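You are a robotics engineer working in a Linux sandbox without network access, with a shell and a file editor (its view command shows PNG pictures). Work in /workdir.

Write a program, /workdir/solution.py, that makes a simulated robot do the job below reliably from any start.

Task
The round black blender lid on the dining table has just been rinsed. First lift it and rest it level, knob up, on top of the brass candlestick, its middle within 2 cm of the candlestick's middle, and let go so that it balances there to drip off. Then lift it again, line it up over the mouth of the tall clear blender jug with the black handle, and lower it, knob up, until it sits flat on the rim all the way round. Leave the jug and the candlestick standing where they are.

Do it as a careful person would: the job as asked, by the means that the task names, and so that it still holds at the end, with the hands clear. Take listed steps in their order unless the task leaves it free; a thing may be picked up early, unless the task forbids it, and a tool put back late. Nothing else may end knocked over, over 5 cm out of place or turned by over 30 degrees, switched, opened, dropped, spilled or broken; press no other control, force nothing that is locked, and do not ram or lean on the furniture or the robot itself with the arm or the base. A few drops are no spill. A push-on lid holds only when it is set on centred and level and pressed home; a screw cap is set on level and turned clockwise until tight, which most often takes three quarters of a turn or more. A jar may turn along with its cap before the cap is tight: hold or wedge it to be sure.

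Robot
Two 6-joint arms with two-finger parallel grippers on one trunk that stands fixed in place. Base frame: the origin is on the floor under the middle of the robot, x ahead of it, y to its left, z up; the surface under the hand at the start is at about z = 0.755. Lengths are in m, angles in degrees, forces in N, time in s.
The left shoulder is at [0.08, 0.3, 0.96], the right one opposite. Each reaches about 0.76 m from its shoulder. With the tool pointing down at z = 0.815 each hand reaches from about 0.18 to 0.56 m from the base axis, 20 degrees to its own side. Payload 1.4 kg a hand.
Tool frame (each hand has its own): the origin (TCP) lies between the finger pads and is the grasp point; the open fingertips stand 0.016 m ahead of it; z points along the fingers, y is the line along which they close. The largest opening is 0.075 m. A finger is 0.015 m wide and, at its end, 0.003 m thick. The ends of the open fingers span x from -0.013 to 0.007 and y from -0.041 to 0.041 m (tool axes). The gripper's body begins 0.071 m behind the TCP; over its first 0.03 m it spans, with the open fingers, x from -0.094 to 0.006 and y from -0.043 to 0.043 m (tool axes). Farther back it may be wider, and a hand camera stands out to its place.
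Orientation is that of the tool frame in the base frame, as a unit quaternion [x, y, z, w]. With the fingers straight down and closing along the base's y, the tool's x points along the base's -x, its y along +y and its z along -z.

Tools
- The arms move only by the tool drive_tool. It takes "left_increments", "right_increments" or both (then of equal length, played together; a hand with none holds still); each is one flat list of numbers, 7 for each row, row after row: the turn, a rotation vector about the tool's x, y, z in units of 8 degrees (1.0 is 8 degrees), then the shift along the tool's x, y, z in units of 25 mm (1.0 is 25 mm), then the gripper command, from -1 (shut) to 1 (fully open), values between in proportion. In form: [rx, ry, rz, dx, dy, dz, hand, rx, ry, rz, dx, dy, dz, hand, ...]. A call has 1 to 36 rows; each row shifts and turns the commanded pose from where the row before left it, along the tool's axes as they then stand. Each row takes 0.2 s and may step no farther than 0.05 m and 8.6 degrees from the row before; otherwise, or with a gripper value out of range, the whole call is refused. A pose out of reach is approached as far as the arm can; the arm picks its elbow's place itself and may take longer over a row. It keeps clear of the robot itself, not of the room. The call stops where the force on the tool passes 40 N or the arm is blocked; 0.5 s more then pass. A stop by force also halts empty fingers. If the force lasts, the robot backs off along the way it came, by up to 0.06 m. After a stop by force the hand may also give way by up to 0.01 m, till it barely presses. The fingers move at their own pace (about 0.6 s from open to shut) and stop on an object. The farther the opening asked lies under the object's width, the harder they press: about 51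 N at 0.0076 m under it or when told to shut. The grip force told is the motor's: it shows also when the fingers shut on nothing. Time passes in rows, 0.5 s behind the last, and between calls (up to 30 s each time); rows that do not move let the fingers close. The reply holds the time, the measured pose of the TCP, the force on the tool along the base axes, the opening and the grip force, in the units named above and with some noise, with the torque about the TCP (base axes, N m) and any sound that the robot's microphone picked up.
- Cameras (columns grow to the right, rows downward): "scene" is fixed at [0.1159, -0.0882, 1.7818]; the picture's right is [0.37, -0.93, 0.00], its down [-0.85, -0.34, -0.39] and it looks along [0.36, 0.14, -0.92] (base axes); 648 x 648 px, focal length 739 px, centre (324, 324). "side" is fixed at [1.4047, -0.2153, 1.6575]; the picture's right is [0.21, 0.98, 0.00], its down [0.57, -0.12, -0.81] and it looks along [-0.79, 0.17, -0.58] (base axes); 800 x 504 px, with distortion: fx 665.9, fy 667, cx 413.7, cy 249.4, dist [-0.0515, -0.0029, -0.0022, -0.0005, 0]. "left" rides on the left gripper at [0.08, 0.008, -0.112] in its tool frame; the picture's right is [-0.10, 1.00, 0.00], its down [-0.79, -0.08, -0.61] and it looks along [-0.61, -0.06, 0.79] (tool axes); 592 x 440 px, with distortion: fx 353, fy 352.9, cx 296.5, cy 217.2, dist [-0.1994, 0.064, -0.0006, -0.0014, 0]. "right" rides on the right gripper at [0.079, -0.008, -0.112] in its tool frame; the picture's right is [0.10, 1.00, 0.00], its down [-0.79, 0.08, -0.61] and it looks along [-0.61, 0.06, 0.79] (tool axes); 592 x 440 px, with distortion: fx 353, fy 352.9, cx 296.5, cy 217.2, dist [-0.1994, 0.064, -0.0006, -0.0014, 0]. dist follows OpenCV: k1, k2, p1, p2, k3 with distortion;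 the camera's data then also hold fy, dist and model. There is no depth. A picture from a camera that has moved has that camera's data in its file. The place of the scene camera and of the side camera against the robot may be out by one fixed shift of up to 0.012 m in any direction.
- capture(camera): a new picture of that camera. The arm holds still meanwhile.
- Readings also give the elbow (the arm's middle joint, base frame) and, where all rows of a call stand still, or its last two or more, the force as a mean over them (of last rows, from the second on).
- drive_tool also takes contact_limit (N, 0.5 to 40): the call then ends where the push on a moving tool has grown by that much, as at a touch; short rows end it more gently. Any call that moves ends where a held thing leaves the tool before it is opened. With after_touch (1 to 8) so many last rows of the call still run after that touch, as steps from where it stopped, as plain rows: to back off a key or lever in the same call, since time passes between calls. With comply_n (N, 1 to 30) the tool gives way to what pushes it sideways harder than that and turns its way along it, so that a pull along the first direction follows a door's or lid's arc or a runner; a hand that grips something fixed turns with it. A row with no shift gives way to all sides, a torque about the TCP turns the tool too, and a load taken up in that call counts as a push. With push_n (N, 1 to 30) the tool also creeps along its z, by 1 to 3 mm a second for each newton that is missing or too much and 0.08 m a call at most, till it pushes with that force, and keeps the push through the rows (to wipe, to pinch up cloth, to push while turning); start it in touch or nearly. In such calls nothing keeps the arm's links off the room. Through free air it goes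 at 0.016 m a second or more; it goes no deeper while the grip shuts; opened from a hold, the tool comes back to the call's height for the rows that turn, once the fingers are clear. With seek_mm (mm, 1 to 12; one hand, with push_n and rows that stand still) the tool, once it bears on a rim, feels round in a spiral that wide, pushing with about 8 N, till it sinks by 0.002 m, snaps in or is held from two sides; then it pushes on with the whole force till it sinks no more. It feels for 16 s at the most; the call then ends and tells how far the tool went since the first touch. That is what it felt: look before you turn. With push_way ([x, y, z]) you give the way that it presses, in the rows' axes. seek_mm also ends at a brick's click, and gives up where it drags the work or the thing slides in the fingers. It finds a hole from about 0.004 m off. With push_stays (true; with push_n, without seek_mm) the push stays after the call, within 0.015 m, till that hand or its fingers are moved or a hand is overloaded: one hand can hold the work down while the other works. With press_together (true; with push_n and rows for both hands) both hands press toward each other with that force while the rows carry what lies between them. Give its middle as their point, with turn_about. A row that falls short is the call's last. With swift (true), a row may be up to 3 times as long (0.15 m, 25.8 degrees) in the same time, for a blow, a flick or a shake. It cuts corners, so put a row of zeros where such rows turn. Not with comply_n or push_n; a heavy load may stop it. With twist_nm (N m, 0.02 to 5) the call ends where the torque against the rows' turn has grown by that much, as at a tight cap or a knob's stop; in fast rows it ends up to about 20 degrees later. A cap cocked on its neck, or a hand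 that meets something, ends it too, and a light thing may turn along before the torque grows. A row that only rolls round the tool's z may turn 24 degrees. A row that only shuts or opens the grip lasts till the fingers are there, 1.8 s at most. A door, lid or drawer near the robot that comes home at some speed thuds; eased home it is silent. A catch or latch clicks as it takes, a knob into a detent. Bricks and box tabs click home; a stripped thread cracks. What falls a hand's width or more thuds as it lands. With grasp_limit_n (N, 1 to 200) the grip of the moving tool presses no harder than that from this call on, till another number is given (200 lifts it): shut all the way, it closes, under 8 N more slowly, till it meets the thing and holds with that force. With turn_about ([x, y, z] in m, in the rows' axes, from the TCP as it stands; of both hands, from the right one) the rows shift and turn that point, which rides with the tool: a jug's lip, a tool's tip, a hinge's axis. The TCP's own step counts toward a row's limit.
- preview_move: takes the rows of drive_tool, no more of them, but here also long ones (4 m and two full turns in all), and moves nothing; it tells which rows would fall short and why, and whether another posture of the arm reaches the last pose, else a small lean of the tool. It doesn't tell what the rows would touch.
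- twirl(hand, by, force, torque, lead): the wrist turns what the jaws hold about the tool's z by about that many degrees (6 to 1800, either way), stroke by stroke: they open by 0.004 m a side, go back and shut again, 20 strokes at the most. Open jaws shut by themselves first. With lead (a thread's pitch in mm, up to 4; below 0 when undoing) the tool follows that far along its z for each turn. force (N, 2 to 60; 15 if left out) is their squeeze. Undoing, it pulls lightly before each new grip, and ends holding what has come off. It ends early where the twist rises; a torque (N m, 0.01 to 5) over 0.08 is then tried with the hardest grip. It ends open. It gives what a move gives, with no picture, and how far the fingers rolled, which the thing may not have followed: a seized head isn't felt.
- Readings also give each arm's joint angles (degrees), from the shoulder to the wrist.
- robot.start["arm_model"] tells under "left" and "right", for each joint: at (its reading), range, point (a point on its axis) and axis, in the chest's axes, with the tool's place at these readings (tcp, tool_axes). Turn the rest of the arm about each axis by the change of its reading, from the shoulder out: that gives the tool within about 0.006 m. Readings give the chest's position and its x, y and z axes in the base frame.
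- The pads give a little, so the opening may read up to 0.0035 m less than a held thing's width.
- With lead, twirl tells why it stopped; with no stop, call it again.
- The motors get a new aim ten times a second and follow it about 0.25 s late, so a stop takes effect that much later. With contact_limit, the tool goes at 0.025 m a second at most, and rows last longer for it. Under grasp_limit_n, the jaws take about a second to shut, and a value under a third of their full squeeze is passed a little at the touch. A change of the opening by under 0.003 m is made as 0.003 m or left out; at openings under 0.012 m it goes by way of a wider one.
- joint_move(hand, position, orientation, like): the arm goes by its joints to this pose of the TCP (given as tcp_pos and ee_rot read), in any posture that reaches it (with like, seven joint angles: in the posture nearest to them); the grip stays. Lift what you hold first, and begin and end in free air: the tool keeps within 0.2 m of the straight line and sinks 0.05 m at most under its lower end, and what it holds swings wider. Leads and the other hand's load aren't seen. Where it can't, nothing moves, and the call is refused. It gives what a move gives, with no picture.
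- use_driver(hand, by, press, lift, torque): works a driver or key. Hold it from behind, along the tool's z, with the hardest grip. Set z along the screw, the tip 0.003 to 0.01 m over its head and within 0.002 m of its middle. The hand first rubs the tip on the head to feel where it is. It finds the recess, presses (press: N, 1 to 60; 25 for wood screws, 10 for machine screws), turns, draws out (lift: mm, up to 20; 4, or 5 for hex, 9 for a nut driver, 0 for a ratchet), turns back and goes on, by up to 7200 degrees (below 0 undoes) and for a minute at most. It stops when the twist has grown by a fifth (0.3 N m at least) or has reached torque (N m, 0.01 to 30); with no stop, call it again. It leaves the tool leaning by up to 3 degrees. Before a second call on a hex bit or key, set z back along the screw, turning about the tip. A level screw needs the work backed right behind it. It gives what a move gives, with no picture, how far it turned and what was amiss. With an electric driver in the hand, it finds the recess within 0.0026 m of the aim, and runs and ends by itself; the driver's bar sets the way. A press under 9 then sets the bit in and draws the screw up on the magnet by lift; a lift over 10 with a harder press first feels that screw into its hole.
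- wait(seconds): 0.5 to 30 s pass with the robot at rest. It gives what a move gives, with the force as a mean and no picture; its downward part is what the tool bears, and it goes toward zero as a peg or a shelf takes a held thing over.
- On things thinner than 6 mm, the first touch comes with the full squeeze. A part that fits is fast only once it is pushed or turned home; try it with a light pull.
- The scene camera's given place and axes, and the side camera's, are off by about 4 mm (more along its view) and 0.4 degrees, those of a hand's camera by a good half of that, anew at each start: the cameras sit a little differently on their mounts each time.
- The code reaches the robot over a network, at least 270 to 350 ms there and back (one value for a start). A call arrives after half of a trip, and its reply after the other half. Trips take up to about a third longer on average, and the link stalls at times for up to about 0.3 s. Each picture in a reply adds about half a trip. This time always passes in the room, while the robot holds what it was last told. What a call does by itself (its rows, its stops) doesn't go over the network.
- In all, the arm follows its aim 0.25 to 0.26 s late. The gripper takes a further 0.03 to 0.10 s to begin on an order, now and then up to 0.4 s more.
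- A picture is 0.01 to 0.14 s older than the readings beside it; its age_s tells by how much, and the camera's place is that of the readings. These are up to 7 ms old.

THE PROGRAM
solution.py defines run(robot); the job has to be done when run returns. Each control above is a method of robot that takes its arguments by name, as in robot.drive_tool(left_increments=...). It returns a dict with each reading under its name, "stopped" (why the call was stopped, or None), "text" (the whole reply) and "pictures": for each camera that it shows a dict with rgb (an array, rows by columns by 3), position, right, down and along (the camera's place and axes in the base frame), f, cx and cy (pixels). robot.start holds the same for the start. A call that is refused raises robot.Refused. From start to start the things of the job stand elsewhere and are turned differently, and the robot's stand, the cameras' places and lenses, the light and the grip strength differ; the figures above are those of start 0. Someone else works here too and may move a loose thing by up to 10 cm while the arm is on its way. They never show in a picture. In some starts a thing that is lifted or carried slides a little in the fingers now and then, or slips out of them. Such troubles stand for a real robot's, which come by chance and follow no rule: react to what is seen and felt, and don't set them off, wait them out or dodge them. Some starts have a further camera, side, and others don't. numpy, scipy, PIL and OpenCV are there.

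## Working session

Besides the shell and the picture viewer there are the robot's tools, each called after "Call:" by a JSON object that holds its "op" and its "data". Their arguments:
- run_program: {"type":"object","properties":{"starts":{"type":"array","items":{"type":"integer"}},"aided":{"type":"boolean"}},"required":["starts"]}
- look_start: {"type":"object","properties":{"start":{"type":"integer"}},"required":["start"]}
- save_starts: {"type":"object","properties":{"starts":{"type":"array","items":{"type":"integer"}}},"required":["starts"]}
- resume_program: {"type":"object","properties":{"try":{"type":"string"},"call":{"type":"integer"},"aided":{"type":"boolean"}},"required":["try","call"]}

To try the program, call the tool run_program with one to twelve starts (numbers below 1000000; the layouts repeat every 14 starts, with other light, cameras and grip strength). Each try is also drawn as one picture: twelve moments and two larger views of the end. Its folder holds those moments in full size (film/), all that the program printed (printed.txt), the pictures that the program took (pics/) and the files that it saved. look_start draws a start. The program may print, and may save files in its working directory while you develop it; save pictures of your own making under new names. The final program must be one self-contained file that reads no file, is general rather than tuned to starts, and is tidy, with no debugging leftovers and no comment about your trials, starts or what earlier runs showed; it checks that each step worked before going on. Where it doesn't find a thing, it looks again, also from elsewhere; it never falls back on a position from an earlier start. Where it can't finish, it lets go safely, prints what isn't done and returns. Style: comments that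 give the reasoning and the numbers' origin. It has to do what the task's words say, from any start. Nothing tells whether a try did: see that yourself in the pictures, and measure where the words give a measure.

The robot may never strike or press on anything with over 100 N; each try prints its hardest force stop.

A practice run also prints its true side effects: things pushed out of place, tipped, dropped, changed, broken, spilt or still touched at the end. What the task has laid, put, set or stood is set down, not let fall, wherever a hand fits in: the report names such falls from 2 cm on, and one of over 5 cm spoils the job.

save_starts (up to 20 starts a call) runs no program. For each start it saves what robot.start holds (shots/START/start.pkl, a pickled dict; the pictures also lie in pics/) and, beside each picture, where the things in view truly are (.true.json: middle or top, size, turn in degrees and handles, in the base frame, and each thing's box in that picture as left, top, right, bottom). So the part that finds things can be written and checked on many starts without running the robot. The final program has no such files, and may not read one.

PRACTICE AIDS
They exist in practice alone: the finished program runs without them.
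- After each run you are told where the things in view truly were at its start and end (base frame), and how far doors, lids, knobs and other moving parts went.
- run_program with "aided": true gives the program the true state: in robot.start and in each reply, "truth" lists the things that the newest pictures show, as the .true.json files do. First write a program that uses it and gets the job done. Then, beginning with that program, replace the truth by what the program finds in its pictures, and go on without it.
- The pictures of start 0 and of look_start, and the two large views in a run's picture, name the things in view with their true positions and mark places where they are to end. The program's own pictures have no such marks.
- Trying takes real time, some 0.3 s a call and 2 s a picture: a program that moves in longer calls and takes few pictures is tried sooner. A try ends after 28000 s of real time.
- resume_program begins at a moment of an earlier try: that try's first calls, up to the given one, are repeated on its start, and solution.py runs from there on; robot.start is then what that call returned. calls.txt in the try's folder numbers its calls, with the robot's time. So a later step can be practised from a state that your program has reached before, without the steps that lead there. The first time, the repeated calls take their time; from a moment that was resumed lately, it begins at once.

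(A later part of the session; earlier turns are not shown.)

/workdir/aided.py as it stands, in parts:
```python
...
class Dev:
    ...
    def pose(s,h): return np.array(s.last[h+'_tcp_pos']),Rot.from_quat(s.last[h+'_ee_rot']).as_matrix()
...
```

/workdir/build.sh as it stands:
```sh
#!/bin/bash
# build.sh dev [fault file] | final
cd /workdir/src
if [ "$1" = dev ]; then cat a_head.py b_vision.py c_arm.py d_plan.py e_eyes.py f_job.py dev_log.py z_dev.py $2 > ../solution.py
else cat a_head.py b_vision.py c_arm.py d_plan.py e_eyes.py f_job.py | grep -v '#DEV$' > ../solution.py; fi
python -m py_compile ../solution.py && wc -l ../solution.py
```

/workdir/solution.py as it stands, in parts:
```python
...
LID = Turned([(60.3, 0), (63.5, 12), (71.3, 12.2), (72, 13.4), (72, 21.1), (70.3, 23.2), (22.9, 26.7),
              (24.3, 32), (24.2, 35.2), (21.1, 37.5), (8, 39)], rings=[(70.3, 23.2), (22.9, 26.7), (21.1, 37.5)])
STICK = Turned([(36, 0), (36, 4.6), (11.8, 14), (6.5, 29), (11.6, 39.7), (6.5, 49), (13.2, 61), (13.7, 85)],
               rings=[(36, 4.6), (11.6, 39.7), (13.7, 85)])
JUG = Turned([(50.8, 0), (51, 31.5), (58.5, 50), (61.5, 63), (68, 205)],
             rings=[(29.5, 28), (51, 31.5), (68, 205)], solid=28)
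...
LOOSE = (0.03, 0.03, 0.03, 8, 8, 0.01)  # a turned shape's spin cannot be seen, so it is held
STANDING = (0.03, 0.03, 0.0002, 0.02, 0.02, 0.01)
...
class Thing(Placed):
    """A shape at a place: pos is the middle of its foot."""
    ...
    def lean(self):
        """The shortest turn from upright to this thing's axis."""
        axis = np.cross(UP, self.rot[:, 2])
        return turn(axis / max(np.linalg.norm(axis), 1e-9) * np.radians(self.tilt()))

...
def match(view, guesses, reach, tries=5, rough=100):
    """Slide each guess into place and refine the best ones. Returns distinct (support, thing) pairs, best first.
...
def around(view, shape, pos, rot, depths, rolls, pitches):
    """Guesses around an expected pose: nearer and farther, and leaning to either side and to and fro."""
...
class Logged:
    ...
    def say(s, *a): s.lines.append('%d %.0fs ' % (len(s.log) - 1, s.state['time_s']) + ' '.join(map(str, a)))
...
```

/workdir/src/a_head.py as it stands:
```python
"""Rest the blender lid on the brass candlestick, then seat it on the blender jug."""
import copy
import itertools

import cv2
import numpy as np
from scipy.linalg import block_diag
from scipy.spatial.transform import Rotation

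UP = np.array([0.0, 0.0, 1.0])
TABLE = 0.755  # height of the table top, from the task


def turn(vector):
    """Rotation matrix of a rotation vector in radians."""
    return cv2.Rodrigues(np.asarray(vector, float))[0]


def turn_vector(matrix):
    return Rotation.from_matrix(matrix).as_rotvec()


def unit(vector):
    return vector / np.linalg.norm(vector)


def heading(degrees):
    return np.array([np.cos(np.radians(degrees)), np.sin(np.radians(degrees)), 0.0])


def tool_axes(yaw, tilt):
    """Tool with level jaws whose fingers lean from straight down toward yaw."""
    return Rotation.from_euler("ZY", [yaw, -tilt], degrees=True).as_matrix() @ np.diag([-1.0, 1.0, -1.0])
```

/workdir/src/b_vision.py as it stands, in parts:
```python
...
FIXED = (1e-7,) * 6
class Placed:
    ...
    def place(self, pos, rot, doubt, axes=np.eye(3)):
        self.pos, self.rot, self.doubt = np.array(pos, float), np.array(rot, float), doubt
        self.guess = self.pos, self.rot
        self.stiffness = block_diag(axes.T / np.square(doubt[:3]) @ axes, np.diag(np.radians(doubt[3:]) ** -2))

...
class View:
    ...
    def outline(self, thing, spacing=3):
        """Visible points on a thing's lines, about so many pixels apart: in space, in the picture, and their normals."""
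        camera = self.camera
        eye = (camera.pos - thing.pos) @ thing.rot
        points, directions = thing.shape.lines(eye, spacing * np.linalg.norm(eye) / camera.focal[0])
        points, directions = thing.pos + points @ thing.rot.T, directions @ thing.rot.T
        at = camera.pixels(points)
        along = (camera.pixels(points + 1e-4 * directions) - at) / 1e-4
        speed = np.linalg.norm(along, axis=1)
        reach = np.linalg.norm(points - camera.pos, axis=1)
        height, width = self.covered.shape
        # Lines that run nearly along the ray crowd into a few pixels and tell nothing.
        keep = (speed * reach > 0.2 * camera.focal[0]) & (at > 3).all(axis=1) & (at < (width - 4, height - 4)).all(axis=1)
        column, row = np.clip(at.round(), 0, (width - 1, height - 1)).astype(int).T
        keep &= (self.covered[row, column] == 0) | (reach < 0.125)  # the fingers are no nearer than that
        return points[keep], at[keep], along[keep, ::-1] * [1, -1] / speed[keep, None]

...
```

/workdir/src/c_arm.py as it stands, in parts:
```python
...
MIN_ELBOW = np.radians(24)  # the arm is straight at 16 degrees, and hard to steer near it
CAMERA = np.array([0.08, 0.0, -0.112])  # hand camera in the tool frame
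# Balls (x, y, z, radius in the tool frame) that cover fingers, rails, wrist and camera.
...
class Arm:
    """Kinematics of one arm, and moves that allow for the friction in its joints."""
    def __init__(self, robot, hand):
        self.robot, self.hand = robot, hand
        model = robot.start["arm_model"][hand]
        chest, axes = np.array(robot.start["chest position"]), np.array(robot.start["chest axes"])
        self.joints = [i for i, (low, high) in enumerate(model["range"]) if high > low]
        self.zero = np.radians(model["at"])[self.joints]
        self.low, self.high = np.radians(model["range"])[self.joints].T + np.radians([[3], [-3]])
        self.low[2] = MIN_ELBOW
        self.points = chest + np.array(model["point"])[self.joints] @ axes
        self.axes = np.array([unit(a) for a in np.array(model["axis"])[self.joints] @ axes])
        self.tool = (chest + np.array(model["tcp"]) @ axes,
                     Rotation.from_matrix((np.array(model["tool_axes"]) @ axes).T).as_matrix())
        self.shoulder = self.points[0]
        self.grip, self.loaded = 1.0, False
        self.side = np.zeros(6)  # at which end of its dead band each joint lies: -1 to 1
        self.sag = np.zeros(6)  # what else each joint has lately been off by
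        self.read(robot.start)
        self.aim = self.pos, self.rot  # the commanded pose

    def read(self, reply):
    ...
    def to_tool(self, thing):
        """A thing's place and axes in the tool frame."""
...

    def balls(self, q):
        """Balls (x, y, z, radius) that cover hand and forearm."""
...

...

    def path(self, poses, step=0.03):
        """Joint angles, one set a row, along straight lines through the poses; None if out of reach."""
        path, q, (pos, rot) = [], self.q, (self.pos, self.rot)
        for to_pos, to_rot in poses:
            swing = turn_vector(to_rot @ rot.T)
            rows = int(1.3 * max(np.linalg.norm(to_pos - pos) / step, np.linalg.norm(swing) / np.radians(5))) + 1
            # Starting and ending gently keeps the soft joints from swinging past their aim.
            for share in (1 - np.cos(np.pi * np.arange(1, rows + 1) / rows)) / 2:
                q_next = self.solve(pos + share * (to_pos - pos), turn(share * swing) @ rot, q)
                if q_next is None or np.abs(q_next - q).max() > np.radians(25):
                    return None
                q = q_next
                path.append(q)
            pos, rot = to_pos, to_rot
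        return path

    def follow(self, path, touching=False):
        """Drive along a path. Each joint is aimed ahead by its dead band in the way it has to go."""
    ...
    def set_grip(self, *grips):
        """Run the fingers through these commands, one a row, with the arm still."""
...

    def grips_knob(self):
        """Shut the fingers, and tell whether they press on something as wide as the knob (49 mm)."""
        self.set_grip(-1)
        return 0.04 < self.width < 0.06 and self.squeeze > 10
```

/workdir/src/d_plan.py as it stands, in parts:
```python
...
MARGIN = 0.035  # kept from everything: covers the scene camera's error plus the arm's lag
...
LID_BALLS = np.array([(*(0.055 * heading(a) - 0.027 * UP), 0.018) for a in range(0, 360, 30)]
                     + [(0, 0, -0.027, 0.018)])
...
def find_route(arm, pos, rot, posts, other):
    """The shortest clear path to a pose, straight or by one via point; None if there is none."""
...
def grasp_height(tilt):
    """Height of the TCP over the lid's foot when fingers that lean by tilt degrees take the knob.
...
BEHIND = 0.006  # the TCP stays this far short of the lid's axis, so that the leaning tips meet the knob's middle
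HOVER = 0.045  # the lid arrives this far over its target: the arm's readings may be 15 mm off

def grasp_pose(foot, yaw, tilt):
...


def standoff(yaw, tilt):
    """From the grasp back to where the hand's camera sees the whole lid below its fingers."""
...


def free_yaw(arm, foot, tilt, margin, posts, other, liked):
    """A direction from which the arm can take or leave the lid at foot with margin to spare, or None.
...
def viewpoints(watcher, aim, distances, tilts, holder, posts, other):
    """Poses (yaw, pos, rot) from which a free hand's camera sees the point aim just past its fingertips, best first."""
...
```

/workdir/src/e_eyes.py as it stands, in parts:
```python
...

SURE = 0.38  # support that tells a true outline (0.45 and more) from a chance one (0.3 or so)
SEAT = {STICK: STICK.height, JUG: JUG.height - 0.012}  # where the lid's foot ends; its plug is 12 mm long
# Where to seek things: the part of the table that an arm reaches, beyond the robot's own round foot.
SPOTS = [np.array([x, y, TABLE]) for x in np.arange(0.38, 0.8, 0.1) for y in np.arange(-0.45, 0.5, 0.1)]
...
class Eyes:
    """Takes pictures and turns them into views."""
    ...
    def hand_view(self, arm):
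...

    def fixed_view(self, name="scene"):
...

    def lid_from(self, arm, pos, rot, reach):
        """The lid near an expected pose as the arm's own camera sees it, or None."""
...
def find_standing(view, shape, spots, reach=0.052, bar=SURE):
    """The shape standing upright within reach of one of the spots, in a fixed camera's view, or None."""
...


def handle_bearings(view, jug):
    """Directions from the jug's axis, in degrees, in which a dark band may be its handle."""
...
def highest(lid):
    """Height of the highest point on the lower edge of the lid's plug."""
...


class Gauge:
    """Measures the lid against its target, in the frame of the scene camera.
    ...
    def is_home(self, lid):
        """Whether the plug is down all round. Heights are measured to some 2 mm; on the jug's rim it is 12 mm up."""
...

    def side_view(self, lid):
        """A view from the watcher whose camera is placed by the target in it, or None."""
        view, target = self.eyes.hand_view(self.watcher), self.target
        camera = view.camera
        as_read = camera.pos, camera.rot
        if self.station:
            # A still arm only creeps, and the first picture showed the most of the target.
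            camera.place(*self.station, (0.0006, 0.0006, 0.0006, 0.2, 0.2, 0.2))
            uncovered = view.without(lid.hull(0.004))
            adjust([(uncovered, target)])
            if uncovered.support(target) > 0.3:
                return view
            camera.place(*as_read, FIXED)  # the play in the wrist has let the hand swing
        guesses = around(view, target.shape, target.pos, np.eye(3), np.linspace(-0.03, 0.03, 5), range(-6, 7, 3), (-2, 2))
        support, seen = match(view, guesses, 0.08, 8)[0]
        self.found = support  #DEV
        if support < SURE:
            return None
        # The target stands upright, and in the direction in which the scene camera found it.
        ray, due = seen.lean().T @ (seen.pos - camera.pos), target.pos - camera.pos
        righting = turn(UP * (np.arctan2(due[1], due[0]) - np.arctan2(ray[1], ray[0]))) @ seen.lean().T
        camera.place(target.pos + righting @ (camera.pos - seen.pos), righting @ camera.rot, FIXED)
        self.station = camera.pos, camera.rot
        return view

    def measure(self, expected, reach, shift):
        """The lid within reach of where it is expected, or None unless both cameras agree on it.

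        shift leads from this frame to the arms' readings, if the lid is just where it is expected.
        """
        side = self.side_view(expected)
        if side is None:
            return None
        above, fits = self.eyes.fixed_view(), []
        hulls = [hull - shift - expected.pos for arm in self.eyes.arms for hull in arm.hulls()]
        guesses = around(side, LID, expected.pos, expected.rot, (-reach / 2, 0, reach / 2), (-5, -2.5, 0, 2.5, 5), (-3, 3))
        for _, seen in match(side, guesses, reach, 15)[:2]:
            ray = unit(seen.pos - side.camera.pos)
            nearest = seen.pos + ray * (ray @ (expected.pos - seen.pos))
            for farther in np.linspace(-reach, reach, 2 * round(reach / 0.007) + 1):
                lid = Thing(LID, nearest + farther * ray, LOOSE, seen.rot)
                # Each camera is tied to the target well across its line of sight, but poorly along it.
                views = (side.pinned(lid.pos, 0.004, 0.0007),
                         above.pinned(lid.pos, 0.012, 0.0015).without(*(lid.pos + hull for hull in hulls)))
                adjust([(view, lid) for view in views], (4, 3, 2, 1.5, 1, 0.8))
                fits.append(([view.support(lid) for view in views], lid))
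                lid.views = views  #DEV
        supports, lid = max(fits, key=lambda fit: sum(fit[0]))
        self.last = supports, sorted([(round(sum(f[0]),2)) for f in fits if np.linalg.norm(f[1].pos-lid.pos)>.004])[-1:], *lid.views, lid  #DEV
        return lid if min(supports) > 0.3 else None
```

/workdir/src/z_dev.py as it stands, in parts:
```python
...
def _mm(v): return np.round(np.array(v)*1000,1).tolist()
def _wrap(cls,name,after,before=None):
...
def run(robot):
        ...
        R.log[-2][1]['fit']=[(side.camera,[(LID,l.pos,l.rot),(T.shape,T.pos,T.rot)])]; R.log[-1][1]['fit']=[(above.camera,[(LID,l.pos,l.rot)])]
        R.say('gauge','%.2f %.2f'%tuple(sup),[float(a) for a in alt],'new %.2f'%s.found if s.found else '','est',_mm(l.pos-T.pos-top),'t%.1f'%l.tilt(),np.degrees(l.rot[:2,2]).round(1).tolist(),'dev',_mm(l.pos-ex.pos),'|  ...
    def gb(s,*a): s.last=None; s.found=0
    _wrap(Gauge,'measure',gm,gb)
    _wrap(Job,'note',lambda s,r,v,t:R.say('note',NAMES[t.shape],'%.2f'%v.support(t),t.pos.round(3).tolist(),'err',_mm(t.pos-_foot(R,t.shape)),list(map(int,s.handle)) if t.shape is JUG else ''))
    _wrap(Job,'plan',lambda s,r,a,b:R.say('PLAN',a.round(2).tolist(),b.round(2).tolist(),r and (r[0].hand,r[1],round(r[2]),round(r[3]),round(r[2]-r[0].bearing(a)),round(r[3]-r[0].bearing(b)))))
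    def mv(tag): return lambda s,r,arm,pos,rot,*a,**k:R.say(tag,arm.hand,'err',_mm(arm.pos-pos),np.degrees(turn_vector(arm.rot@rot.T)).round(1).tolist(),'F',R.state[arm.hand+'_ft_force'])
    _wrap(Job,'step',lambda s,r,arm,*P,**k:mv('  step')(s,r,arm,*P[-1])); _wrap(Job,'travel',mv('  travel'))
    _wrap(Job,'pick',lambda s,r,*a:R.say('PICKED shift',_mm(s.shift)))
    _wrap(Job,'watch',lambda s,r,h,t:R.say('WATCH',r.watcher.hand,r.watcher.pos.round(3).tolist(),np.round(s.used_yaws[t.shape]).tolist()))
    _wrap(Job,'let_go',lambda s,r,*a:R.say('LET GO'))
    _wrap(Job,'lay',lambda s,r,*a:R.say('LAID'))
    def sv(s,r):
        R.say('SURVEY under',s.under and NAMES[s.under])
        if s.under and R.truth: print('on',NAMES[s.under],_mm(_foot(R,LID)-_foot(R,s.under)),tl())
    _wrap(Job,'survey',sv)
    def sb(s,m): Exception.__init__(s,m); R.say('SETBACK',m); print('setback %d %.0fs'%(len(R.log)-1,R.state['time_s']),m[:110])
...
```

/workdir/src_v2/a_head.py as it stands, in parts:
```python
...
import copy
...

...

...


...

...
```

```bash
cd /workdir && cp -r src src_v3 && python - <<'EOF'
p='src/c_arm.py'; s=open(p).read()
old=s[s.index('    def grips_knob(self):'):]
s=s.replace(old,'''    def holds_knob(self):
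        """Whether the fingers press on something as wide as the knob (49 mm)."""
        return 0.04 < self.width < 0.06 and self.squeeze > 10
''')
s=s.replace('''        self.grip, self.loaded = 1.0, False
''','''        self.grip, self.loaded = 1.0, False
        self.shift = np.zeros(3)  # from the scene camera's frame to this arm's readings, learnt at each grasp
''')
open(p,'w').write(s)
EOF
cat > src/f_job.py <<'EOF'


# ---------------------------------------------------------------- the job

NAMES = {LID: "lid", STICK: "candlestick", JUG: "jug"}
# Per target: the height to look at, and the camera's distances and the hand's tilts that show lid and target whole.
WATCH = {STICK: (0.895, (0.30, 0.34, 0.38), (45, 35)), JUG: (0.93, (0.36, 0.40, 0.44), (38, 46, 30))}
LOW = 0.008  # the lid is lined up this far over its target: more than the arm overshoots on the way down
# Where the lid may be laid down to change hands: in front of the robot, within both arms' reach.
MIDWAY = [np.array([x, y, TABLE]) for x in (0.45, 0.50, 0.55) for y in np.arange(-0.2, 0.21, 0.04)]
CARRIES = 16  # two do the job; the rest are there to make up for setbacks


class Setback(Exception):
    """A step did not work. The job goes on from a new look at the table."""


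class Job:
    """Carries the lid from wherever it is found to its next place, until it sits on the jug."""

    def __init__(self, robot):
        self.robot = robot
        self.arms = [Arm(robot, "left"), Arm(robot, "right")]
        self.eyes = Eyes(robot, self.arms)
        self.things = {}  # where each shape was last seen, in the scene camera's frame
        self.handle = []  # the directions in which the jug's handle may point
        self.under = None  # the shape that the lid was last seen to rest on; None for the table
        self.set_on = None  # the shape that it has been set down on properly since it was last gripped
        self.reaching = None  # the arm whose fingers are at the lid
        self.taken = None  # while the lid is held: where it lay, by that arm's readings
        self.in_hand = None  # and its pose in the tool frame
        self.used_yaws = {STICK: [], JUG: []}  # directions from which a line-up was watched before
        self.misses = 0  # reaches that did not end at the knob; after each, the hand comes from another side
        self.dripped = self.seated = False
        self.problem = "the lid does not stay where it is put"

    def run(self):
        """Look, judge what has been done, and make the next carry. The last three rounds only let go and look."""
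        for begun in range(CARRIES + 3):
            try:
                self.clear_hands()
                self.survey()
                self.dripped |= self.rests_on(STICK, 0.02)  # the task's measure
                self.seated = self.rests_on(JUG, 0.012)  # the plug's play, and what the scene camera may be off by
                if self.seated or begun >= CARRIES:
                    return
                self.move_lid()
            except (Setback, self.robot.Refused) as setback:
                self.problem = str(setback)

    # ------------------------------------------------------------ where things are

    def survey(self):
        """Find the lid, on the table or on top of one of the other two, and then those."""
        view = self.eyes.fixed_view()
        tops = {shape: self.things[shape].pos + SEAT[shape] * UP for shape in SEAT if shape in self.things}
        lid = self.locate(view, LID, SPOTS + list(tops.values()))
        self.under = next((shape for shape, top in tops.items() if abs(lid.pos[2] - top[2]) < 0.01), None)
        for shape in SEAT:
            if shape is not self.under:  # the lid hides what it rests on
                self.locate(view, shape, SPOTS)

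    def rests_on(self, shape, within):
        """Whether the lid was set down on this shape and has stayed there, so near to its middle."""
        aside = np.linalg.norm((self.things[LID].pos - self.things[shape].pos)[:2])
        return self.set_on is shape and self.under is shape and aside < within

    def locate(self, view, shape, spots):
        thing = find_standing(view, shape, spots)
        if thing is None:
            for rough in self.look_elsewhere(shape, spots):
                # Once seen from elsewhere, a fainter outline at that spot will do.
                view = self.eyes.fixed_view()
                thing = find_standing(view, shape, [rough], 0.06, FAINT)
                if thing is None and shape is LID:  # the hand that takes it looks at it up close anyway
                    thing = Thing(LID, rough, STANDING)
                if thing:
                    break
            else:
                raise Setback(f"the {NAMES[shape]} is not to be seen")
        self.note(view, thing)
        return thing

    def note(self, view, thing):
        self.things[thing.shape] = thing
        if thing.shape is JUG:
            self.handle = handle_bearings(view, thing)

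    def look_elsewhere(self, shape, spots):
        """Yield rough places of a thing as the side camera, if there is one, and the raised hands see it."""
        if "side" in self.robot.start["pictures"]:
            thing = find_standing(self.eyes.fixed_view("side"), shape, spots)
            if thing:
                yield thing.pos
        for arm in self.arms:
            pos = np.array([0.30, 0.6 * arm.shoulder[1], 1.05])  # as high as the wrist can look down from
            self.travel(arm, pos, tool_axes(arm.bearing([0.6, pos[1] / 2]), 15))
            view = self.eyes.hand_view(arm)
            self.rest(arm)
            guesses = [guess for spot in spots
                       for guess in around(view, shape, spot, np.eye(3), (-0.05, 0, 0.05), [0], [0])]
            support, thing = match(view, guesses, 0.06, 12)[0]
            if support > SURE:
                rough = view.camera.pos + thing.lean().T @ (thing.pos - view.camera.pos)
                yield np.r_[rough[:2], min(spots, key=lambda spot: np.linalg.norm(spot - rough))[2]]

    def look_again(self, shapes):
        """Note those shapes that the scene camera now finds up to 0.12 m away. Returns whether there were any."""
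        view, moved = self.eyes.fixed_view(), False
        for shape in shapes:
            old = self.things[shape]
            spots = [old.pos + [x, y, 0] for x, y in itertools.product((-0.08, 0, 0.08), repeat=2)]
            # An arm may hide the thing now, so only a clear sight of it elsewhere counts.
            new = shape is not self.under and find_standing(view, shape, spots, 0.042, max(CLEAR, view.support(old)))
            if new and np.linalg.norm(new.pos - old.pos) > 0.005:
                self.note(view, new)
                moved = True
        return moved

    def posts(self, shift, with_lid=True):
        """Upright cylinders (x, y, radius, top) round the things that stand about, shifted into an arm's frame."""
        posts = [(*thing.pos[:2], shape.radius, thing.pos[2] + shape.height) for shape, thing in self.things.items()
                 if shape is not LID or (with_lid and not self.taken)]
        for bearing in self.handle:  # the handle reaches from 73 to 123 mm from the jug's axis, and 190 mm up
            posts.append((*(self.things[JUG].pos + 0.098 * heading(bearing))[:2], 0.025, TABLE + 0.19))
        return np.reshape(posts, (-1, 4)) + [*shift[:2], 0, 0]

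    # ------------------------------------------------------------ moves

    def other(self, arm):
        return self.arms[arm is self.arms[0]]

    def other_balls(self, arm):
        """Balls that cover the other arm, and the lid if that holds it."""
        other = self.other(arm)
        lid = [LID_BALLS + [*other.pos, 0]] if other.loaded else []
        return np.vstack([other.balls(other.q), *lid])

    def route(self, arm, pos, rot):
        return find_route(arm, pos, rot, self.posts(arm.shift), self.other_balls(arm))

    def travel(self, arm, pos, rot):
        """Go to a pose round whatever is in the way."""
        self.go(arm, self.route(arm, pos, rot))

    def step(self, arm, *poses, touching=False):
        """Go a short way through these poses, straight and slowly."""
        self.go(arm, arm.path(poses, SLOW), touching)

    @staticmethod
    def go(arm, path, touching=False):
        """Follow a path, and make sure that the arm was not stopped and still has what it carries."""
        if path is None:
            raise Setback(f"the {arm.hand} arm has no clear way")
        stopped = arm.follow(path, touching)
        if arm.loaded and not arm.holds_knob():
            raise Setback("the lid slipped out of the fingers")
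        if stopped:
            raise Setback(stopped)

    def rise(self, arm, height):
        """Go straight up by height, or as much of it as is within reach."""
        paths = (arm.path([(arm.pos + share * height * UP, arm.rot)], SLOW) for share in (1, 0.6, 0.3, 0))
        self.go(arm, next(filter(None, paths), None))

    def rest(self, arm):
        """Put an arm beside the table's near corner, where it hides nothing from the scene camera."""
        pos = np.array([0.27, 0.45 * np.sign(arm.shoulder[1]), 0.98])
        if np.linalg.norm(arm.pos - pos) > 0.03:
            self.travel(arm, pos, tool_axes(arm.bearing(pos), 30))

    def clear_hands(self):
        """Bring both hands to rest, empty. A lid that is still held goes back to where it was taken."""
        arm = self.reaching or self.arms[0]
        with contextlib.suppress(Setback):  # if the free arm has no way yet, it goes after the other
            self.rest(self.other(arm))
        if self.taken and self.still_held(arm):
            self.rise(arm, LIFT)
            self.lay(arm, self.taken.pos, self.taken.rot, 0.002)
        if self.reaching:
            self.let_go(arm)
        self.rest(arm)
        self.rest(self.other(arm))

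    # ------------------------------------------------------------ choosing the next carry

    def move_lid(self):
        """Take the lid to the first of its next places that one arm can take it to."""
        for shape, foot in self.next_places():
            plan = self.plan(self.things[LID].pos, foot)
            if plan:
                break
        else:
            raise Setback("no arm reaches both the lid and its next place")
        arm, tilt, take_yaw, leave_yaw = plan
        self.pick(arm, take_yaw, tilt)
        self.look_again(SEAT)
        rot = turn(np.radians(leave_yaw - take_yaw) * UP) @ self.taken.rot
        if shape is None:
            self.lay(arm, foot + arm.shift, rot, 0.006)
            self.let_go(arm)
        else:
            gauge = self.set_down(arm, self.things[shape], rot)
            self.let_go(arm)
            if shape is STICK or self.sits_flat(arm, gauge):  # on the candlestick it is level or it falls
                self.set_on = shape

    def next_places(self):
        """Yield (what it would rest on, place of its foot): the lid's goal, then places on the way there.

        A far jug is reached only with fingers so flat that they cannot take the lid from the table;
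        a lid that has fallen back there then goes by way of the candlestick again.
        """
        jug, stick = (self.things[shape].pos + shape.height * UP for shape in (JUG, STICK))
        if self.dripped:
            yield JUG, jug
        if not (self.dripped and self.under is STICK):
            yield STICK, stick
        posts = self.posts(np.zeros(3), with_lid=False)
        for spot in sorted(MIDWAY, key=lambda spot: np.linalg.norm(spot - stick)):
            room = np.linalg.norm(posts[:, :2] - spot[:2], axis=1) - posts[:, 2] - LID.radius
            if self.under is None and room.min() > MARGIN and self.plan(spot, stick):
                yield None, spot

    def plan(self, start, end):
        """An arm, its tilt and its directions at both ends for a carry of the lid; None if nothing fits.

        The tilt has to be the same at both ends to keep the lid level. More tilt gives more reach,
        but brings the hand's camera nearer to the table.
        """
        arms = sorted(self.arms, key=lambda arm: np.linalg.norm(start - arm.shoulder))
        for margin, tilt, arm in itertools.product((0.03, 0.02, 0.01), range(38, 76, 3), arms):
            posts, other = self.posts(arm.shift, with_lid=False), self.other_balls(arm)
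            take_yaw, leave_yaw = (free_yaw(arm, foot + arm.shift, tilt, margin, posts, other, liked)
                                   for foot, liked in ((start, (0, 15, -15)[self.misses % 3]), (end, 0)))
            if None not in (take_yaw, leave_yaw):
                return arm, tilt, take_yaw, leave_yaw
        return None

    # ------------------------------------------------------------ taking the lid and leaving it

    def pick(self, arm, yaw, tilt):
        """Grip the lid by its knob and lift it."""
        foot = self.things[LID].pos + arm.shift
        pos, rot = grasp_pose(foot, yaw, tilt)
        self.travel(arm, pos + standoff(yaw, tilt), rot)
        if self.look_again(NAMES):
            raise Setback("things keep being moved")
        self.reaching = arm
        lid = self.home_in(arm, foot)
        if lid is None:
            self.misses += 1
            raise Setback("the hand does not find its way round the knob")
        if np.linalg.norm(lid.pos - self.things[LID].pos) < 0.04:  # any more, and the lid has been moved
            arm.shift = lid.pos - self.things[LID].pos
        self.taken, self.in_hand, self.set_on, arm.loaded = lid, arm.to_tool(lid), None, True
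        arm.set_grip(0.6, 0.4, 0.2, -1)  # slowly up to the knob, then the full squeeze
        if not self.still_held(arm):
            raise Setback("the fingers missed the knob")
        self.rise(arm, LIFT)
        self.check_hold(arm)

    def home_in(self, arm, foot):
        """Steer the open fingers round the knob by the hand's camera. Returns the lid as it then sees it, or None."""
        lid = self.eyes.lid_from(arm, foot, np.eye(3), 0.05)
        for _ in range(9):
            if lid is None:
                break
            # The wrist's play turns all that its camera sees. The lid lies level, so its lean tells by how much.
            up, righting = lid.rot[:, 2], lid.lean().T
            ahead = unit(np.cross(arm.rot[:, 1], up))
            height = grasp_height(np.degrees(np.arccos(-arm.rot[:, 2] @ up)))
            way = righting @ (lid.pos + height * up - BEHIND * ahead - arm.pos)
            aside, above = np.linalg.norm(way[:2]), -way[2]
            if aside < 0.003 and -0.0025 < above < 0.003:  # within the 4 mm that the fingertips keep from the lid
                return lid
            # Down by stages: 30 mm up the fingertips clear the knob, 10 mm up they are level with its top.
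            stage = 0.03 if aside > 0.008 or above > 0.045 else 0.01 if aside > 0.003 or above > 0.018 else 0
            roll = np.clip(arm.rot[:, 1] @ up, -0.1, 0.1) if stage else 0  # the jaws are set level on the way
            way += stage * UP
            self.step(arm, (arm.pos + way, turn(-roll * ahead) @ arm.rot))
            lid = self.eyes.lid_from(arm, lid.pos + way - lid.lean() @ way, lid.rot, 0.018)
        return None

    def held(self, arm):
        """The held lid's place and axes by the arm's readings."""
        return arm.pos + arm.rot @ self.in_hand[0], arm.rot @ self.in_hand[1]

    def tool_for(self, pos, rot):
        """The tool's pose that gives the held lid this place and these axes."""
        rot = rot @ self.in_hand[1].T
        return pos - rot @ self.in_hand[0], rot

    @staticmethod
    def still_held(arm):
        """Shut the fingers, which also brings fresh readings, and tell whether the knob is between them."""
        arm.set_grip(-1)
        return arm.holds_knob()

    def check_hold(self, arm):
        """Feel that the lid is in the fingers, and see how it lies there now: it may have slid."""
        lid = self.still_held(arm) and self.eyes.lid_from(arm, *self.held(arm), 0.015)
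        if not lid:
            raise Setback("the lid slipped in the fingers")
        self.in_hand = arm.to_tool(lid)

    def lay(self, arm, pos, rot, deeper):
        """Set the lid down by the arm's readings alone, aiming deeper by as much as they may be off."""
        self.travel(arm, *self.tool_for(pos + HOVER * UP, rot))
        for height in (0.025, 0.012):
            self.step(arm, self.tool_for(pos + height * UP, rot))
        self.step(arm, self.tool_for(pos - deeper * UP, rot), touching=True)
        self.step(arm, (arm.pos, arm.rot), touching=True)  # aim where the hand has got to, so that it stops pressing

    def let_go(self, arm):
        """Open the fingers slowly, lift them off the knob and draw them back."""
        if self.taken:
            self.things[LID] = Thing(LID, self.held(arm)[0] - arm.shift, STANDING)
            arm.set_grip(0.2, 0.4, 0.6, 0.8, 1, 1)
        self.taken, self.reaching, arm.loaded = None, None, False
        self.rise(arm, 0.028)
        path = self.route(arm, arm.pos + 0.015 * UP - 0.1 * unit(arm.rot[:, 2] * [1, 1, 0]), arm.rot)
        if path:
            self.go(arm, path)

    # ------------------------------------------------------------ setting the lid on its target

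    def set_down(self, arm, target, rot):
        """Carry the lid over its target and lower it home under the free hand's eye. Returns the gauge."""
        aim, gauge = target.pos + target.shape.height * UP, None
        self.travel(arm, *self.tool_for(aim + arm.shift + HOVER * UP, rot))
        for _ in range(5):
            gauge = gauge or self.watch(arm, target)
            self.check_hold(arm)
            lid = self.line_up(arm, gauge, aim)
            lid = lid and self.lower(arm, gauge, lid, aim)
            if lid and gauge.is_home(lid):
                return gauge
            if lid is None:
                gauge = None
            elif lid.tilt() > 2:  # the plug has caught on the rim, and leans away from where it did
                aim = aim + 0.003 * unit(lid.rot[:, 2] * [1, 1, 0])
            self.rise(arm, aim[2] + HOVER + arm.shift[2] - self.held(arm)[0][2])
        raise Setback(f"the lid does not go home on the {NAMES[target.shape]}")

    def watch(self, holder, target):
        """Bring the free hand to where it sees lid and target from the side, by choice from a new direction."""
        watcher, (height, distances, tilts) = self.other(holder), WATCH[target.shape]
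        aim, used = np.r_[(target.pos + watcher.shift)[:2], height], self.used_yaws[target.shape]
        poses = viewpoints(watcher, aim, distances, tilts, holder, self.posts(watcher.shift), self.other_balls(watcher))
        poses.sort(key=lambda pose: sum(abs(pose[0] - yaw) < 15 for yaw in used))
        for yaw, pos, rot in poses[:8]:
            path = self.route(watcher, pos, rot)
            if path:
                used.append(yaw)
                self.go(watcher, path)
                return Gauge(self.eyes, watcher, target)
        raise Setback(f"the free hand cannot get a view of the {NAMES[target.shape]}")

    def measure(self, arm, gauge, expected, reach=0.014):
        """The held lid as the gauge finds it, or None."""
        held = self.held(arm)[0]
        lid = gauge.measure(expected, reach, held - expected.pos)
        if lid:
            arm.shift = held - lid.pos
        return lid

    def line_up(self, arm, gauge, aim):
        """Bring the lid level and just over the point aim. Returns it as last measured, or None if sight is lost."""
        lid = self.measure(arm, gauge, Thing(LID, aim + HOVER * UP, LOOSE), 0.03)
        for done in range(12):
            if lid is None:
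                break
            aside, gap = np.linalg.norm((lid.pos - aim)[:2]), lid.pos[2] - aim[2]
            # The plug has 4 mm of play in the mouth; the arm's smallest steps scatter by about 1 mm.
            if gap < LOW + 0.004 and aside < 0.001 + 0.0002 * done and lid.tilt() < 1.5 + 0.15 * done:
                return lid
            goal = aim + max(LOW if aside < 0.006 and lid.tilt() < 4 else 0.02, gap - 0.02) * UP
            righting = lid.lean().T if lid.tilt() > 1 else np.eye(3)
            pos, rot = self.tool_for(goal + arm.shift, righting @ self.held(arm)[1])
            # Each move ends going down, so that friction holds the joints back the same way every time.
            self.step(arm, (np.r_[pos[:2], max(arm.pos[2], pos[2] + 0.012)], rot), (pos, rot))
            lid = self.measure(arm, gauge, Thing(LID, self.held(arm)[0] - arm.shift, LOOSE, righting @ lid.rot))
        return None

    def lower(self, arm, gauge, lid, aim):
        """Lower the lid until it bears on something. Returns it as last measured, or None if sight is lost."""
        for _ in range(4):
            # The last step aims 2 mm too deep; the soft arm then just hands the weight over.
            due = max(gauge.seat[2] - 0.002, lid.pos[2] - 0.015)
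            self.step(arm, self.tool_for(np.r_[aim[:2], due] + arm.shift, self.held(arm)[1]), touching=True)
            lid = self.measure(arm, gauge, Thing(LID, self.held(arm)[0] - arm.shift, LOOSE, lid.rot))
            if lid is None or (due < gauge.seat[2] and gauge.is_home(lid)) or highest(lid) > due + 0.008:
                break
        return lid

    def sits_flat(self, arm, gauge):
        """Whether the lid lies level on the jug. With its plug on the rim it leans by 5 degrees (12 mm in 130)."""
        for again in range(3):
            if again:
                gauge = self.watch(arm, gauge.target)
            lid = gauge.measure(Thing(LID, gauge.seat, LOOSE), 0.014, arm.shift)
            if lid:
                return lid.tilt() < 3
        return False


def run(robot):
    job = Job(robot)
    job.run()
    if not job.seated:
        missing = "seated on the jug" if job.dripped else "rested on the candlestick or seated on the jug"
        print(f"Not done: the lid has not been {missing} ({job.problem}).")
EOF
python - <<'EOF'
p='/workdir/src/a_head.py'; s=open(p).read()
s=s.replace("import copy\n","import contextlib\nimport copy\n"); open(p,'w').write(s)
p='/workdir/src/e_eyes.py'; s=open(p).read()
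s=s.replace("SURE = 0.38  # support that tells a true outline (0.45 and more) from a chance one (0.3 or so)\n",
"""# Bars for an outline's support. A thing in plain sight has about half of its lines on edges, since
# some lie in glare or shade; wood grain and clutter give a misplaced outline up to about a third.
FAINT, SURE, CLEAR = 0.3, 0.38, 0.45
""")
s=s.replace("if uncovered.support(target) > 0.3:","if uncovered.support(target) > FAINT:").replace("min(supports) > 0.3 ","min(supports) > FAINT ")
open(p,'w').write(s)
p='/workdir/src/d_plan.py'; s=open(p).read()
s=s.replace("HOVER = 0.045 ","LIFT = 0.04  # the lid is first lifted straight up by this much, which takes its plug well out of the jug\nHOVER = 0.045 ")
open(p,'w').write(s)
p='/workdir/src/c_arm.py'; s=open(p).read()
s=s.replace("CAMERA = np.array","FAST, SLOW = 0.03, 0.012  # length of a 0.2 s row in free air, and near things\nCAMERA = np.array").replace("def path(self, poses, step=0.03)","def path(self, poses, step=FAST)")
open(p,'w').write(s)
p='/workdir/src/z_dev.py'; s=open(p).read()
s=s.replace("_wrap(Job,'pick',lambda s,r,*a:R.say('PICKED shift',_mm(s.shift)))","_wrap(Job,'pick',lambda s,r,arm,*a:R.say('PICKED shift',_mm(arm.shift)))")
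open(p,'w').write(s)
EOF
./build.sh dev; grep -n "self.shift\|grips_knob" solution.py; awk 'length>120' solution.py | grep -v DEV | head -30; df -h /workdir | tail -1; du -sh runs
```

```text
1299 ../solution.py
415:        self.shift = np.zeros(3)  # from the scene camera's frame to this arm's readings, learnt at each grasp
        """The same view with a camera of its own, which adjust may only shift so far along and across its ray to point."""
        camera.place(camera.pos, camera.rot, (along, across, across, *FIXED[3:]), np.linalg.svd([point - camera.pos])[2])
        """Visible points on a thing's lines, about so many pixels apart: in space, in the picture, and their normals."""
        keep = (speed * reach > 0.2 * camera.focal[0]) & (at > 3).all(axis=1) & (at < (width - 4, height - 4)).all(axis=1)
        guesses = around(view, target.shape, target.pos, np.eye(3), np.linspace(-0.03, 0.03, 5), range(-6, 7, 3), (-2, 2))
        guesses = around(side, LID, expected.pos, expected.rot, (-reach / 2, 0, reach / 2), (-5, -2.5, 0, 2.5, 5), (-3, 3))
        s.log = [('start', robot.start)]; s.state = {k: v for k, v in robot.start.items() if k not in ('pictures', 'truth')}
            if 'heard' in r.get('text', '') or 'sound' in r.get('text', ''): s.say('SOUND', [l for l in r['text'].split('\n') if 'heard' in l or 'sound' in l])
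        R.say('own',arm.hand,'%.2f'%sup,'tcp',_mm([d@fw,d@np.cross(up,fw),d@up]),'th %.1f roll %.1f'%(np.degrees(np.arccos(-arm.rot[:,2]@up)),np.degrees(arm.rot[:,1]@up)),'dev',_mm(l.pos-pos),'w',arm.width,'true',_foot(R,LID).round(3).tolist(),tl())
        R.log[-2][1]['fit']=[(side.camera,[(LID,l.pos,l.rot),(T.shape,T.pos,T.rot)])]; R.log[-1][1]['fit']=[(above.camera,[(LID,l.pos,l.rot)])]
        R.say('gauge','%.2f %.2f'%tuple(sup),[float(a) for a in alt],'new %.2f'%s.found if s.found else '','est',_mm(l.pos-T.pos-top),'t%.1f'%l.tilt(),np.degrees(l.rot[:2,2]).round(1).tolist(),'dev',_mm(l.pos-ex.pos),'| err',_mm(l.pos-T.pos-d),'t',tl())
    _wrap(Job,'note',lambda s,r,v,t:R.say('note',NAMES[t.shape],'%.2f'%v.support(t),t.pos.round(3).tolist(),'err',_mm(t.pos-_foot(R,t.shape)),list(map(int,s.handle)) if t.shape is JUG else ''))
    _wrap(Job,'plan',lambda s,r,a,b:R.say('PLAN',a.round(2).tolist(),b.round(2).tolist(),r and (r[0].hand,r[1],round(r[2]),round(r[3]),round(r[2]-r[0].bearing(a)),round(r[3]-r[0].bearing(b)))))
    def mv(tag): return lambda s,r,arm,pos,rot,*a,**k:R.say(tag,arm.hand,'err',_mm(arm.pos-pos),np.degrees(turn_vector(arm.rot@rot.T)).round(1).tolist(),'F',R.state[arm.hand+'_ft_force'])
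    _wrap(Job,'watch',lambda s,r,h,t:R.say('WATCH',r.watcher.hand,r.watcher.pos.round(3).tolist(),np.round(s.used_yaws[t.shape]).tolist()))
    def sb(s,m): Exception.__init__(s,m); R.say('SETBACK',m); print('setback %d %.0fs'%(len(R.log)-1,R.state['time_s']),m[:110])
/dev/vda        252G  6.1G   76G   8% /
4.0G	runs
```

```bash
cd /workdir && python - <<'EOF'
p='src/b_vision.py'; s=open(p).read()
def rep(a,b):
    global s
    assert a in s,a
    s=s.replace(a,b)
rep('''        """The same view with a camera of its own, which adjust may only shift so far along and across its ray to point."""
        view, camera = copy.copy(self), copy.copy(self.camera)
        camera.place(camera.pos, camera.rot, (along, across, across, *FIXED[3:]), np.linalg.svd([point - camera.pos])[2])
''','''        """The same view with a camera of its own, which may only shift so far along and across its ray to point."""
        view, camera = copy.copy(self), copy.copy(self.camera)
        axes = np.linalg.svd([point - camera.pos])[2]
        camera.place(camera.pos, camera.rot, (along, across, across, *FIXED[3:]), axes)
''')
rep('''"""Visible points on a thing's lines, about so many pixels apart: in space, in the picture, and their normals."""''','''"""Visible points on a thing's lines, about spacing pixels apart: in space, as pixels, and their normals."""''')
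rep('''        # Lines that run nearly along the ray crowd into a few pixels and tell nothing.
        keep = (speed * reach > 0.2 * camera.focal[0]) & (at > 3).all(axis=1) & (at < (width - 4, height - 4)).all(axis=1)
''','''        keep = (at > 3).all(axis=1) & (at < (width - 4, height - 4)).all(axis=1)
        keep &= speed * reach > 0.2 * camera.focal[0]  # a line along the ray crowds into a few pixels and tells nothing
''')
open(p,'w').write(s)
p='src/e_eyes.py'; s=open(p).read()
rep('''        guesses = around(view, target.shape, target.pos, np.eye(3), np.linspace(-0.03, 0.03, 5), range(-6, 7, 3), (-2, 2))
''','''        # The camera is turned by up to 6 degrees from where it is read, and some cm nearer or farther.
        depths, rolls = np.linspace(-0.03, 0.03, 5), range(-6, 7, 3)
        guesses = around(view, target.shape, target.pos, np.eye(3), depths, rolls, (-2, 2))
''')
rep('''        guesses = around(side, LID, expected.pos, expected.rot, (-reach / 2, 0, reach / 2), (-5, -2.5, 0, 2.5, 5), (-3, 3))
''','''        depths, rolls = (-reach / 2, 0, reach / 2), np.linspace(-5, 5, 5)
        guesses = around(side, LID, expected.pos, expected.rot, depths, rolls, (-3, 3))
''')
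open(p,'w').write(s)
EOF
./build.sh final && awk 'length>120' solution.py; python -m pyflakes solution.py; ./build.sh dev
```

```text
1217 ../solution.py
1303 ../solution.py
python3.13: No module named pyflakes
```

Call:
{"op": "run_program", "data": {"starts": [20,21,22,23,24,25,26,27,28,29,30,31], "aided": true}}

```text
start 20: the program ran to its end; ended at 187 s after 100 calls; force stops 0; side effects: none; picture: runs/015_start20/film.png
truly, at the start (base frame, m): blender lid middle [0.553, -0.204, 0.774], turned 74.0 degrees; brass candlestick middle [0.432, 0.133, 0.797], turned -113.0 degrees; blender jug middle [0.606, -0.002, 0.858], turned -8.0 degrees
truly, at the end (base frame, m): blender lid middle [0.583, 0.002, 0.967], turned 95.0 degrees; brass candlestick middle [0.432, 0.133, 0.797], turned -113.0 degrees; blender jug middle [0.606, -0.002, 0.858], turned -8.0 degrees
setback 15 30s the lid slipped out of the fingers
on candlestick [3.0, 1.0, 84.5] 0
on jug [0.8, 0.7, 192.5] 0

start 21: the program ran to its end; ended at 152 s after 82 calls; force stops 0; side effects: none; picture: runs/015_start21/film.png
truly, at the start (base frame, m): blender lid middle [0.606, -0.109, 0.774], turned -164.0 degrees; brass candlestick middle [0.415, -0.003, 0.797], turned 150.0 degrees; blender jug middle [0.611, 0.198, 0.858], turned 41.0 degrees
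truly, at the end (base frame, m): blender lid middle [0.594, 0.18, 0.967], turned -119.0 degrees; brass candlestick middle [0.415, -0.003, 0.797], turned 150.0 degrees; blender jug middle [0.611, 0.198, 0.858], turned 41.0 degrees
on candlestick [3.0, 0.0, 84.5] 0
on jug [1.1, -2.3, 192.5] 0

start 22: the program ran to its end; ended at 194 s after 100 calls; force stops 0; side effects: none; picture: runs/015_start22/film.png
truly, at the start (base frame, m): blender lid middle [0.526, -0.226, 0.774], turned -102.0 degrees; brass candlestick middle [0.393, 0.086, 0.797], turned 155.0 degrees; blender jug middle [0.598, 0.084, 0.858], turned 173.0 degrees; sparkling water jug middle [0.837, 0.21, 0.82], turned 30.0 degrees
truly, at the end (base frame, m): blender lid middle [0.623, 0.081, 0.967], turned -59.0 degrees; brass candlestick middle [0.393, 0.086, 0.797], turned 155.0 degrees; blender jug middle [0.598, 0.084, 0.858], turned 173.0 degrees
setback 8 18s the hand does not find its way round the knob
on candlestick [1.0, -1.0, 84.5] 0
on jug [1.2, -0.1, 192.5] 0

start 23: the program ran to its end; ended at 154 s after 85 calls; force stops 0; side effects: none; picture: runs/015_start23/film.png
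truly, at the start (base frame, m): blender lid middle [0.497, -0.187, 0.774], turned 107.0 degrees; brass candlestick middle [0.459, 0.153, 0.797], turned 97.0 degrees; blender jug middle [0.66, 0.26, 0.858], turned 80.0 degrees
truly, at the end (base frame, m): blender lid middle [0.656, 0.235, 0.967], turned 160.0 degrees; brass candlestick middle [0.459, 0.153, 0.797], turned 97.0 degrees; blender jug middle [0.66, 0.26, 0.858], turned 80.0 degrees
on candlestick [1.0, 2.0, 84.5] 0
on jug [0.2, -1.4, 192.5] 0

start 24: the program ran to its end; ended at 229 s after 119 calls; force stops 0; side effects: none; picture: runs/015_start24/film.png
truly, at the start (base frame, m): blender lid middle [0.583, -0.1, 0.774], turned -1.0 degrees; brass candlestick middle [0.485, 0.213, 0.797], turned 96.0 degrees; blender jug middle [0.667, 0.153, 0.858], turned 98.0 degrees
truly, at the end (base frame, m): blender lid middle [0.669, 0.127, 0.967], turned 25.0 degrees; brass candlestick middle [0.485, 0.213, 0.797], turned 96.0 degrees; blender jug middle [0.667, 0.153, 0.858], turned 98.0 degrees
setback 5 15s things keep being moved
setback 23 54s the lid slipped out of the fingers
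on candlestick [2.0, 0.0, 84.5] 0
on jug [-1.3, -2.2, 192.5] 0

start 25: the program ran to its end; ended at 159 s after 83 calls; force stops 0; side effects: none; picture: runs/015_start25/film.png
truly, at the start (base frame, m): blender lid middle [0.506, -0.148, 0.774], turned -119.0 degrees; brass candlestick middle [0.368, 0.206, 0.797], turned 58.0 degrees; blender jug middle [0.566, 0.236, 0.858], turned 25.0 degrees
truly, at the end (base frame, m): blender lid middle [0.544, 0.222, 0.967], turned -53.0 degrees; brass candlestick middle [0.368, 0.206, 0.797], turned 58.0 degrees; blender jug middle [0.566, 0.236, 0.858], turned 25.0 degrees
on candlestick [2.0, 0.0, 84.5] 0
on jug [-0.2, -3.9, 192.5] 0

start 26: the program ran to its end; ended at 166 s after 95 calls; force stops 0; side effects: none; picture: runs/015_start26/film.png
truly, at the start (base frame, m): blender lid middle [0.617, -0.105, 0.774], turned 31.0 degrees; brass candlestick middle [0.438, 0.113, 0.797], turned -52.0 degrees; blender jug middle [0.632, 0.152, 0.858], turned 167.0 degrees
truly, at the end (base frame, m): blender lid middle [0.657, 0.146, 0.967], turned 71.0 degrees; brass candlestick middle [0.438, 0.113, 0.797], turned -52.0 degrees; blender jug middle [0.632, 0.152, 0.858], turned 167.0 degrees
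on candlestick [4.0, 1.0, 84.5] 0
on jug [1.6, -0.6, 192.5] 0

start 27: the program ran to its end; ended at 287 s after 144 calls; force stops 0; side effects: none; picture: runs/015_start27/film.png
truly, at the start (base frame, m): blender lid middle [0.573, -0.15, 0.774], turned 86.0 degrees; brass candlestick middle [0.419, 0.21, 0.797], turned 16.0 degrees; blender jug middle [0.63, 0.2, 0.858], turned 29.0 degrees
truly, at the end (base frame, m): blender lid middle [0.61, 0.188, 0.967], turned 135.0 degrees; brass candlestick middle [0.419, 0.21, 0.797], turned 16.0 degrees; blender jug middle [0.63, 0.2, 0.858], turned 29.0 degrees
setback 21 40s the lid slipped out of the fingers
setback 43 82s the lid slipped out of the fingers
setback 61 120s the lid slipped out of the fingers
on candlestick [3.0, 1.0, 84.5] 0
on jug [1.0, -0.4, 192.5] 0

start 28: the program ran to its end; ended at 383 s after 228 calls; force stops 0; side effects: none; picture: runs/015_start28/film.png
truly, at the start (base frame, m): blender lid middle [0.513, -0.194, 0.774], turned 35.0 degrees; brass candlestick middle [0.457, 0.251, 0.797], turned -169.0 degrees; blender jug middle [0.55, 0.035, 0.858], turned -66.0 degrees
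truly, at the end (base frame, m): blender lid middle [0.541, 0.056, 0.967], turned 46.0 degrees; brass candlestick middle [0.457, 0.251, 0.797], turned -169.0 degrees; blender jug middle [0.55, 0.035, 0.858], turned -66.0 degrees
on candlestick [1.0, 0.0, 84.5] 0
setback 168 268s the lid does not go home on the jug
on candlestick [6.0, -3.0, 84.5] 0
on jug [0.8, -0.9, 192.5] 0

start 29: the program ran to its end; ended at 158 s after 83 calls; force stops 0; side effects: none; picture: runs/015_start29/film.png
truly, at the start (base frame, m): blender lid middle [0.459, -0.171, 0.774], turned 3.0 degrees; brass candlestick middle [0.379, 0.234, 0.797], turned -87.0 degrees; blender jug middle [0.514, 0.156, 0.858], turned 86.0 degrees; juice jug middle [0.797, 0.16, 0.82], turned 30.0 degrees; sparkling water jug middle [0.837, 0.31, 0.82], turned 30.0 degrees
truly, at the end (base frame, m): blender lid middle [0.514, 0.131, 0.967], turned 15.0 degrees; brass candlestick middle [0.379, 0.234, 0.797], turned -87.0 degrees; blender jug middle [0.514, 0.156, 0.858], turned 86.0 degrees
on candlestick [3.0, 0.0, 84.5] 0
on jug [1.7, -1.1, 192.5] 0

start 30: the program ran to its end; ended at 197 s after 104 calls; force stops 0; side effects: none; picture: runs/015_start30/film.png
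truly, at the start (base frame, m): blender lid middle [0.592, -0.093, 0.774], turned 82.0 degrees; brass candlestick middle [0.419, 0.141, 0.797], turned 63.0 degrees; blender jug middle [0.608, 0.132, 0.858], turned 132.0 degrees
truly, at the end (base frame, m): blender lid middle [0.624, 0.112, 0.967], turned 133.0 degrees; brass candlestick middle [0.419, 0.141, 0.797], turned 63.0 degrees; blender jug middle [0.608, 0.132, 0.858], turned 132.0 degrees
setback 15 31s the lid slipped out of the fingers
on candlestick [0.0, -1.0, 84.5] 0
on jug [-0.1, -2.2, 192.5] 0

start 31: the program ran to its end; ended at 190 s after 103 calls; force stops 0; side effects: none; picture: runs/015_start31/film.png
truly, at the start (base frame, m): blender lid middle [0.467, -0.222, 0.774], turned -90.0 degrees; brass candlestick middle [0.433, 0.054, 0.797], turned 163.0 degrees; blender jug middle [0.685, 0.022, 0.858], turned 93.0 degrees
truly, at the end (base frame, m): blender lid middle [0.684, -0.004, 0.967], turned -101.0 degrees; brass candlestick middle [0.433, 0.054, 0.797], turned 163.0 degrees; blender jug middle [0.685, 0.022, 0.858], turned 93.0 degrees
setback 8 18s the hand does not find its way round the knob
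on candlestick [2.0, 0.0, 84.5] 0
on jug [-2.3, -2.0, 192.5] 0
```

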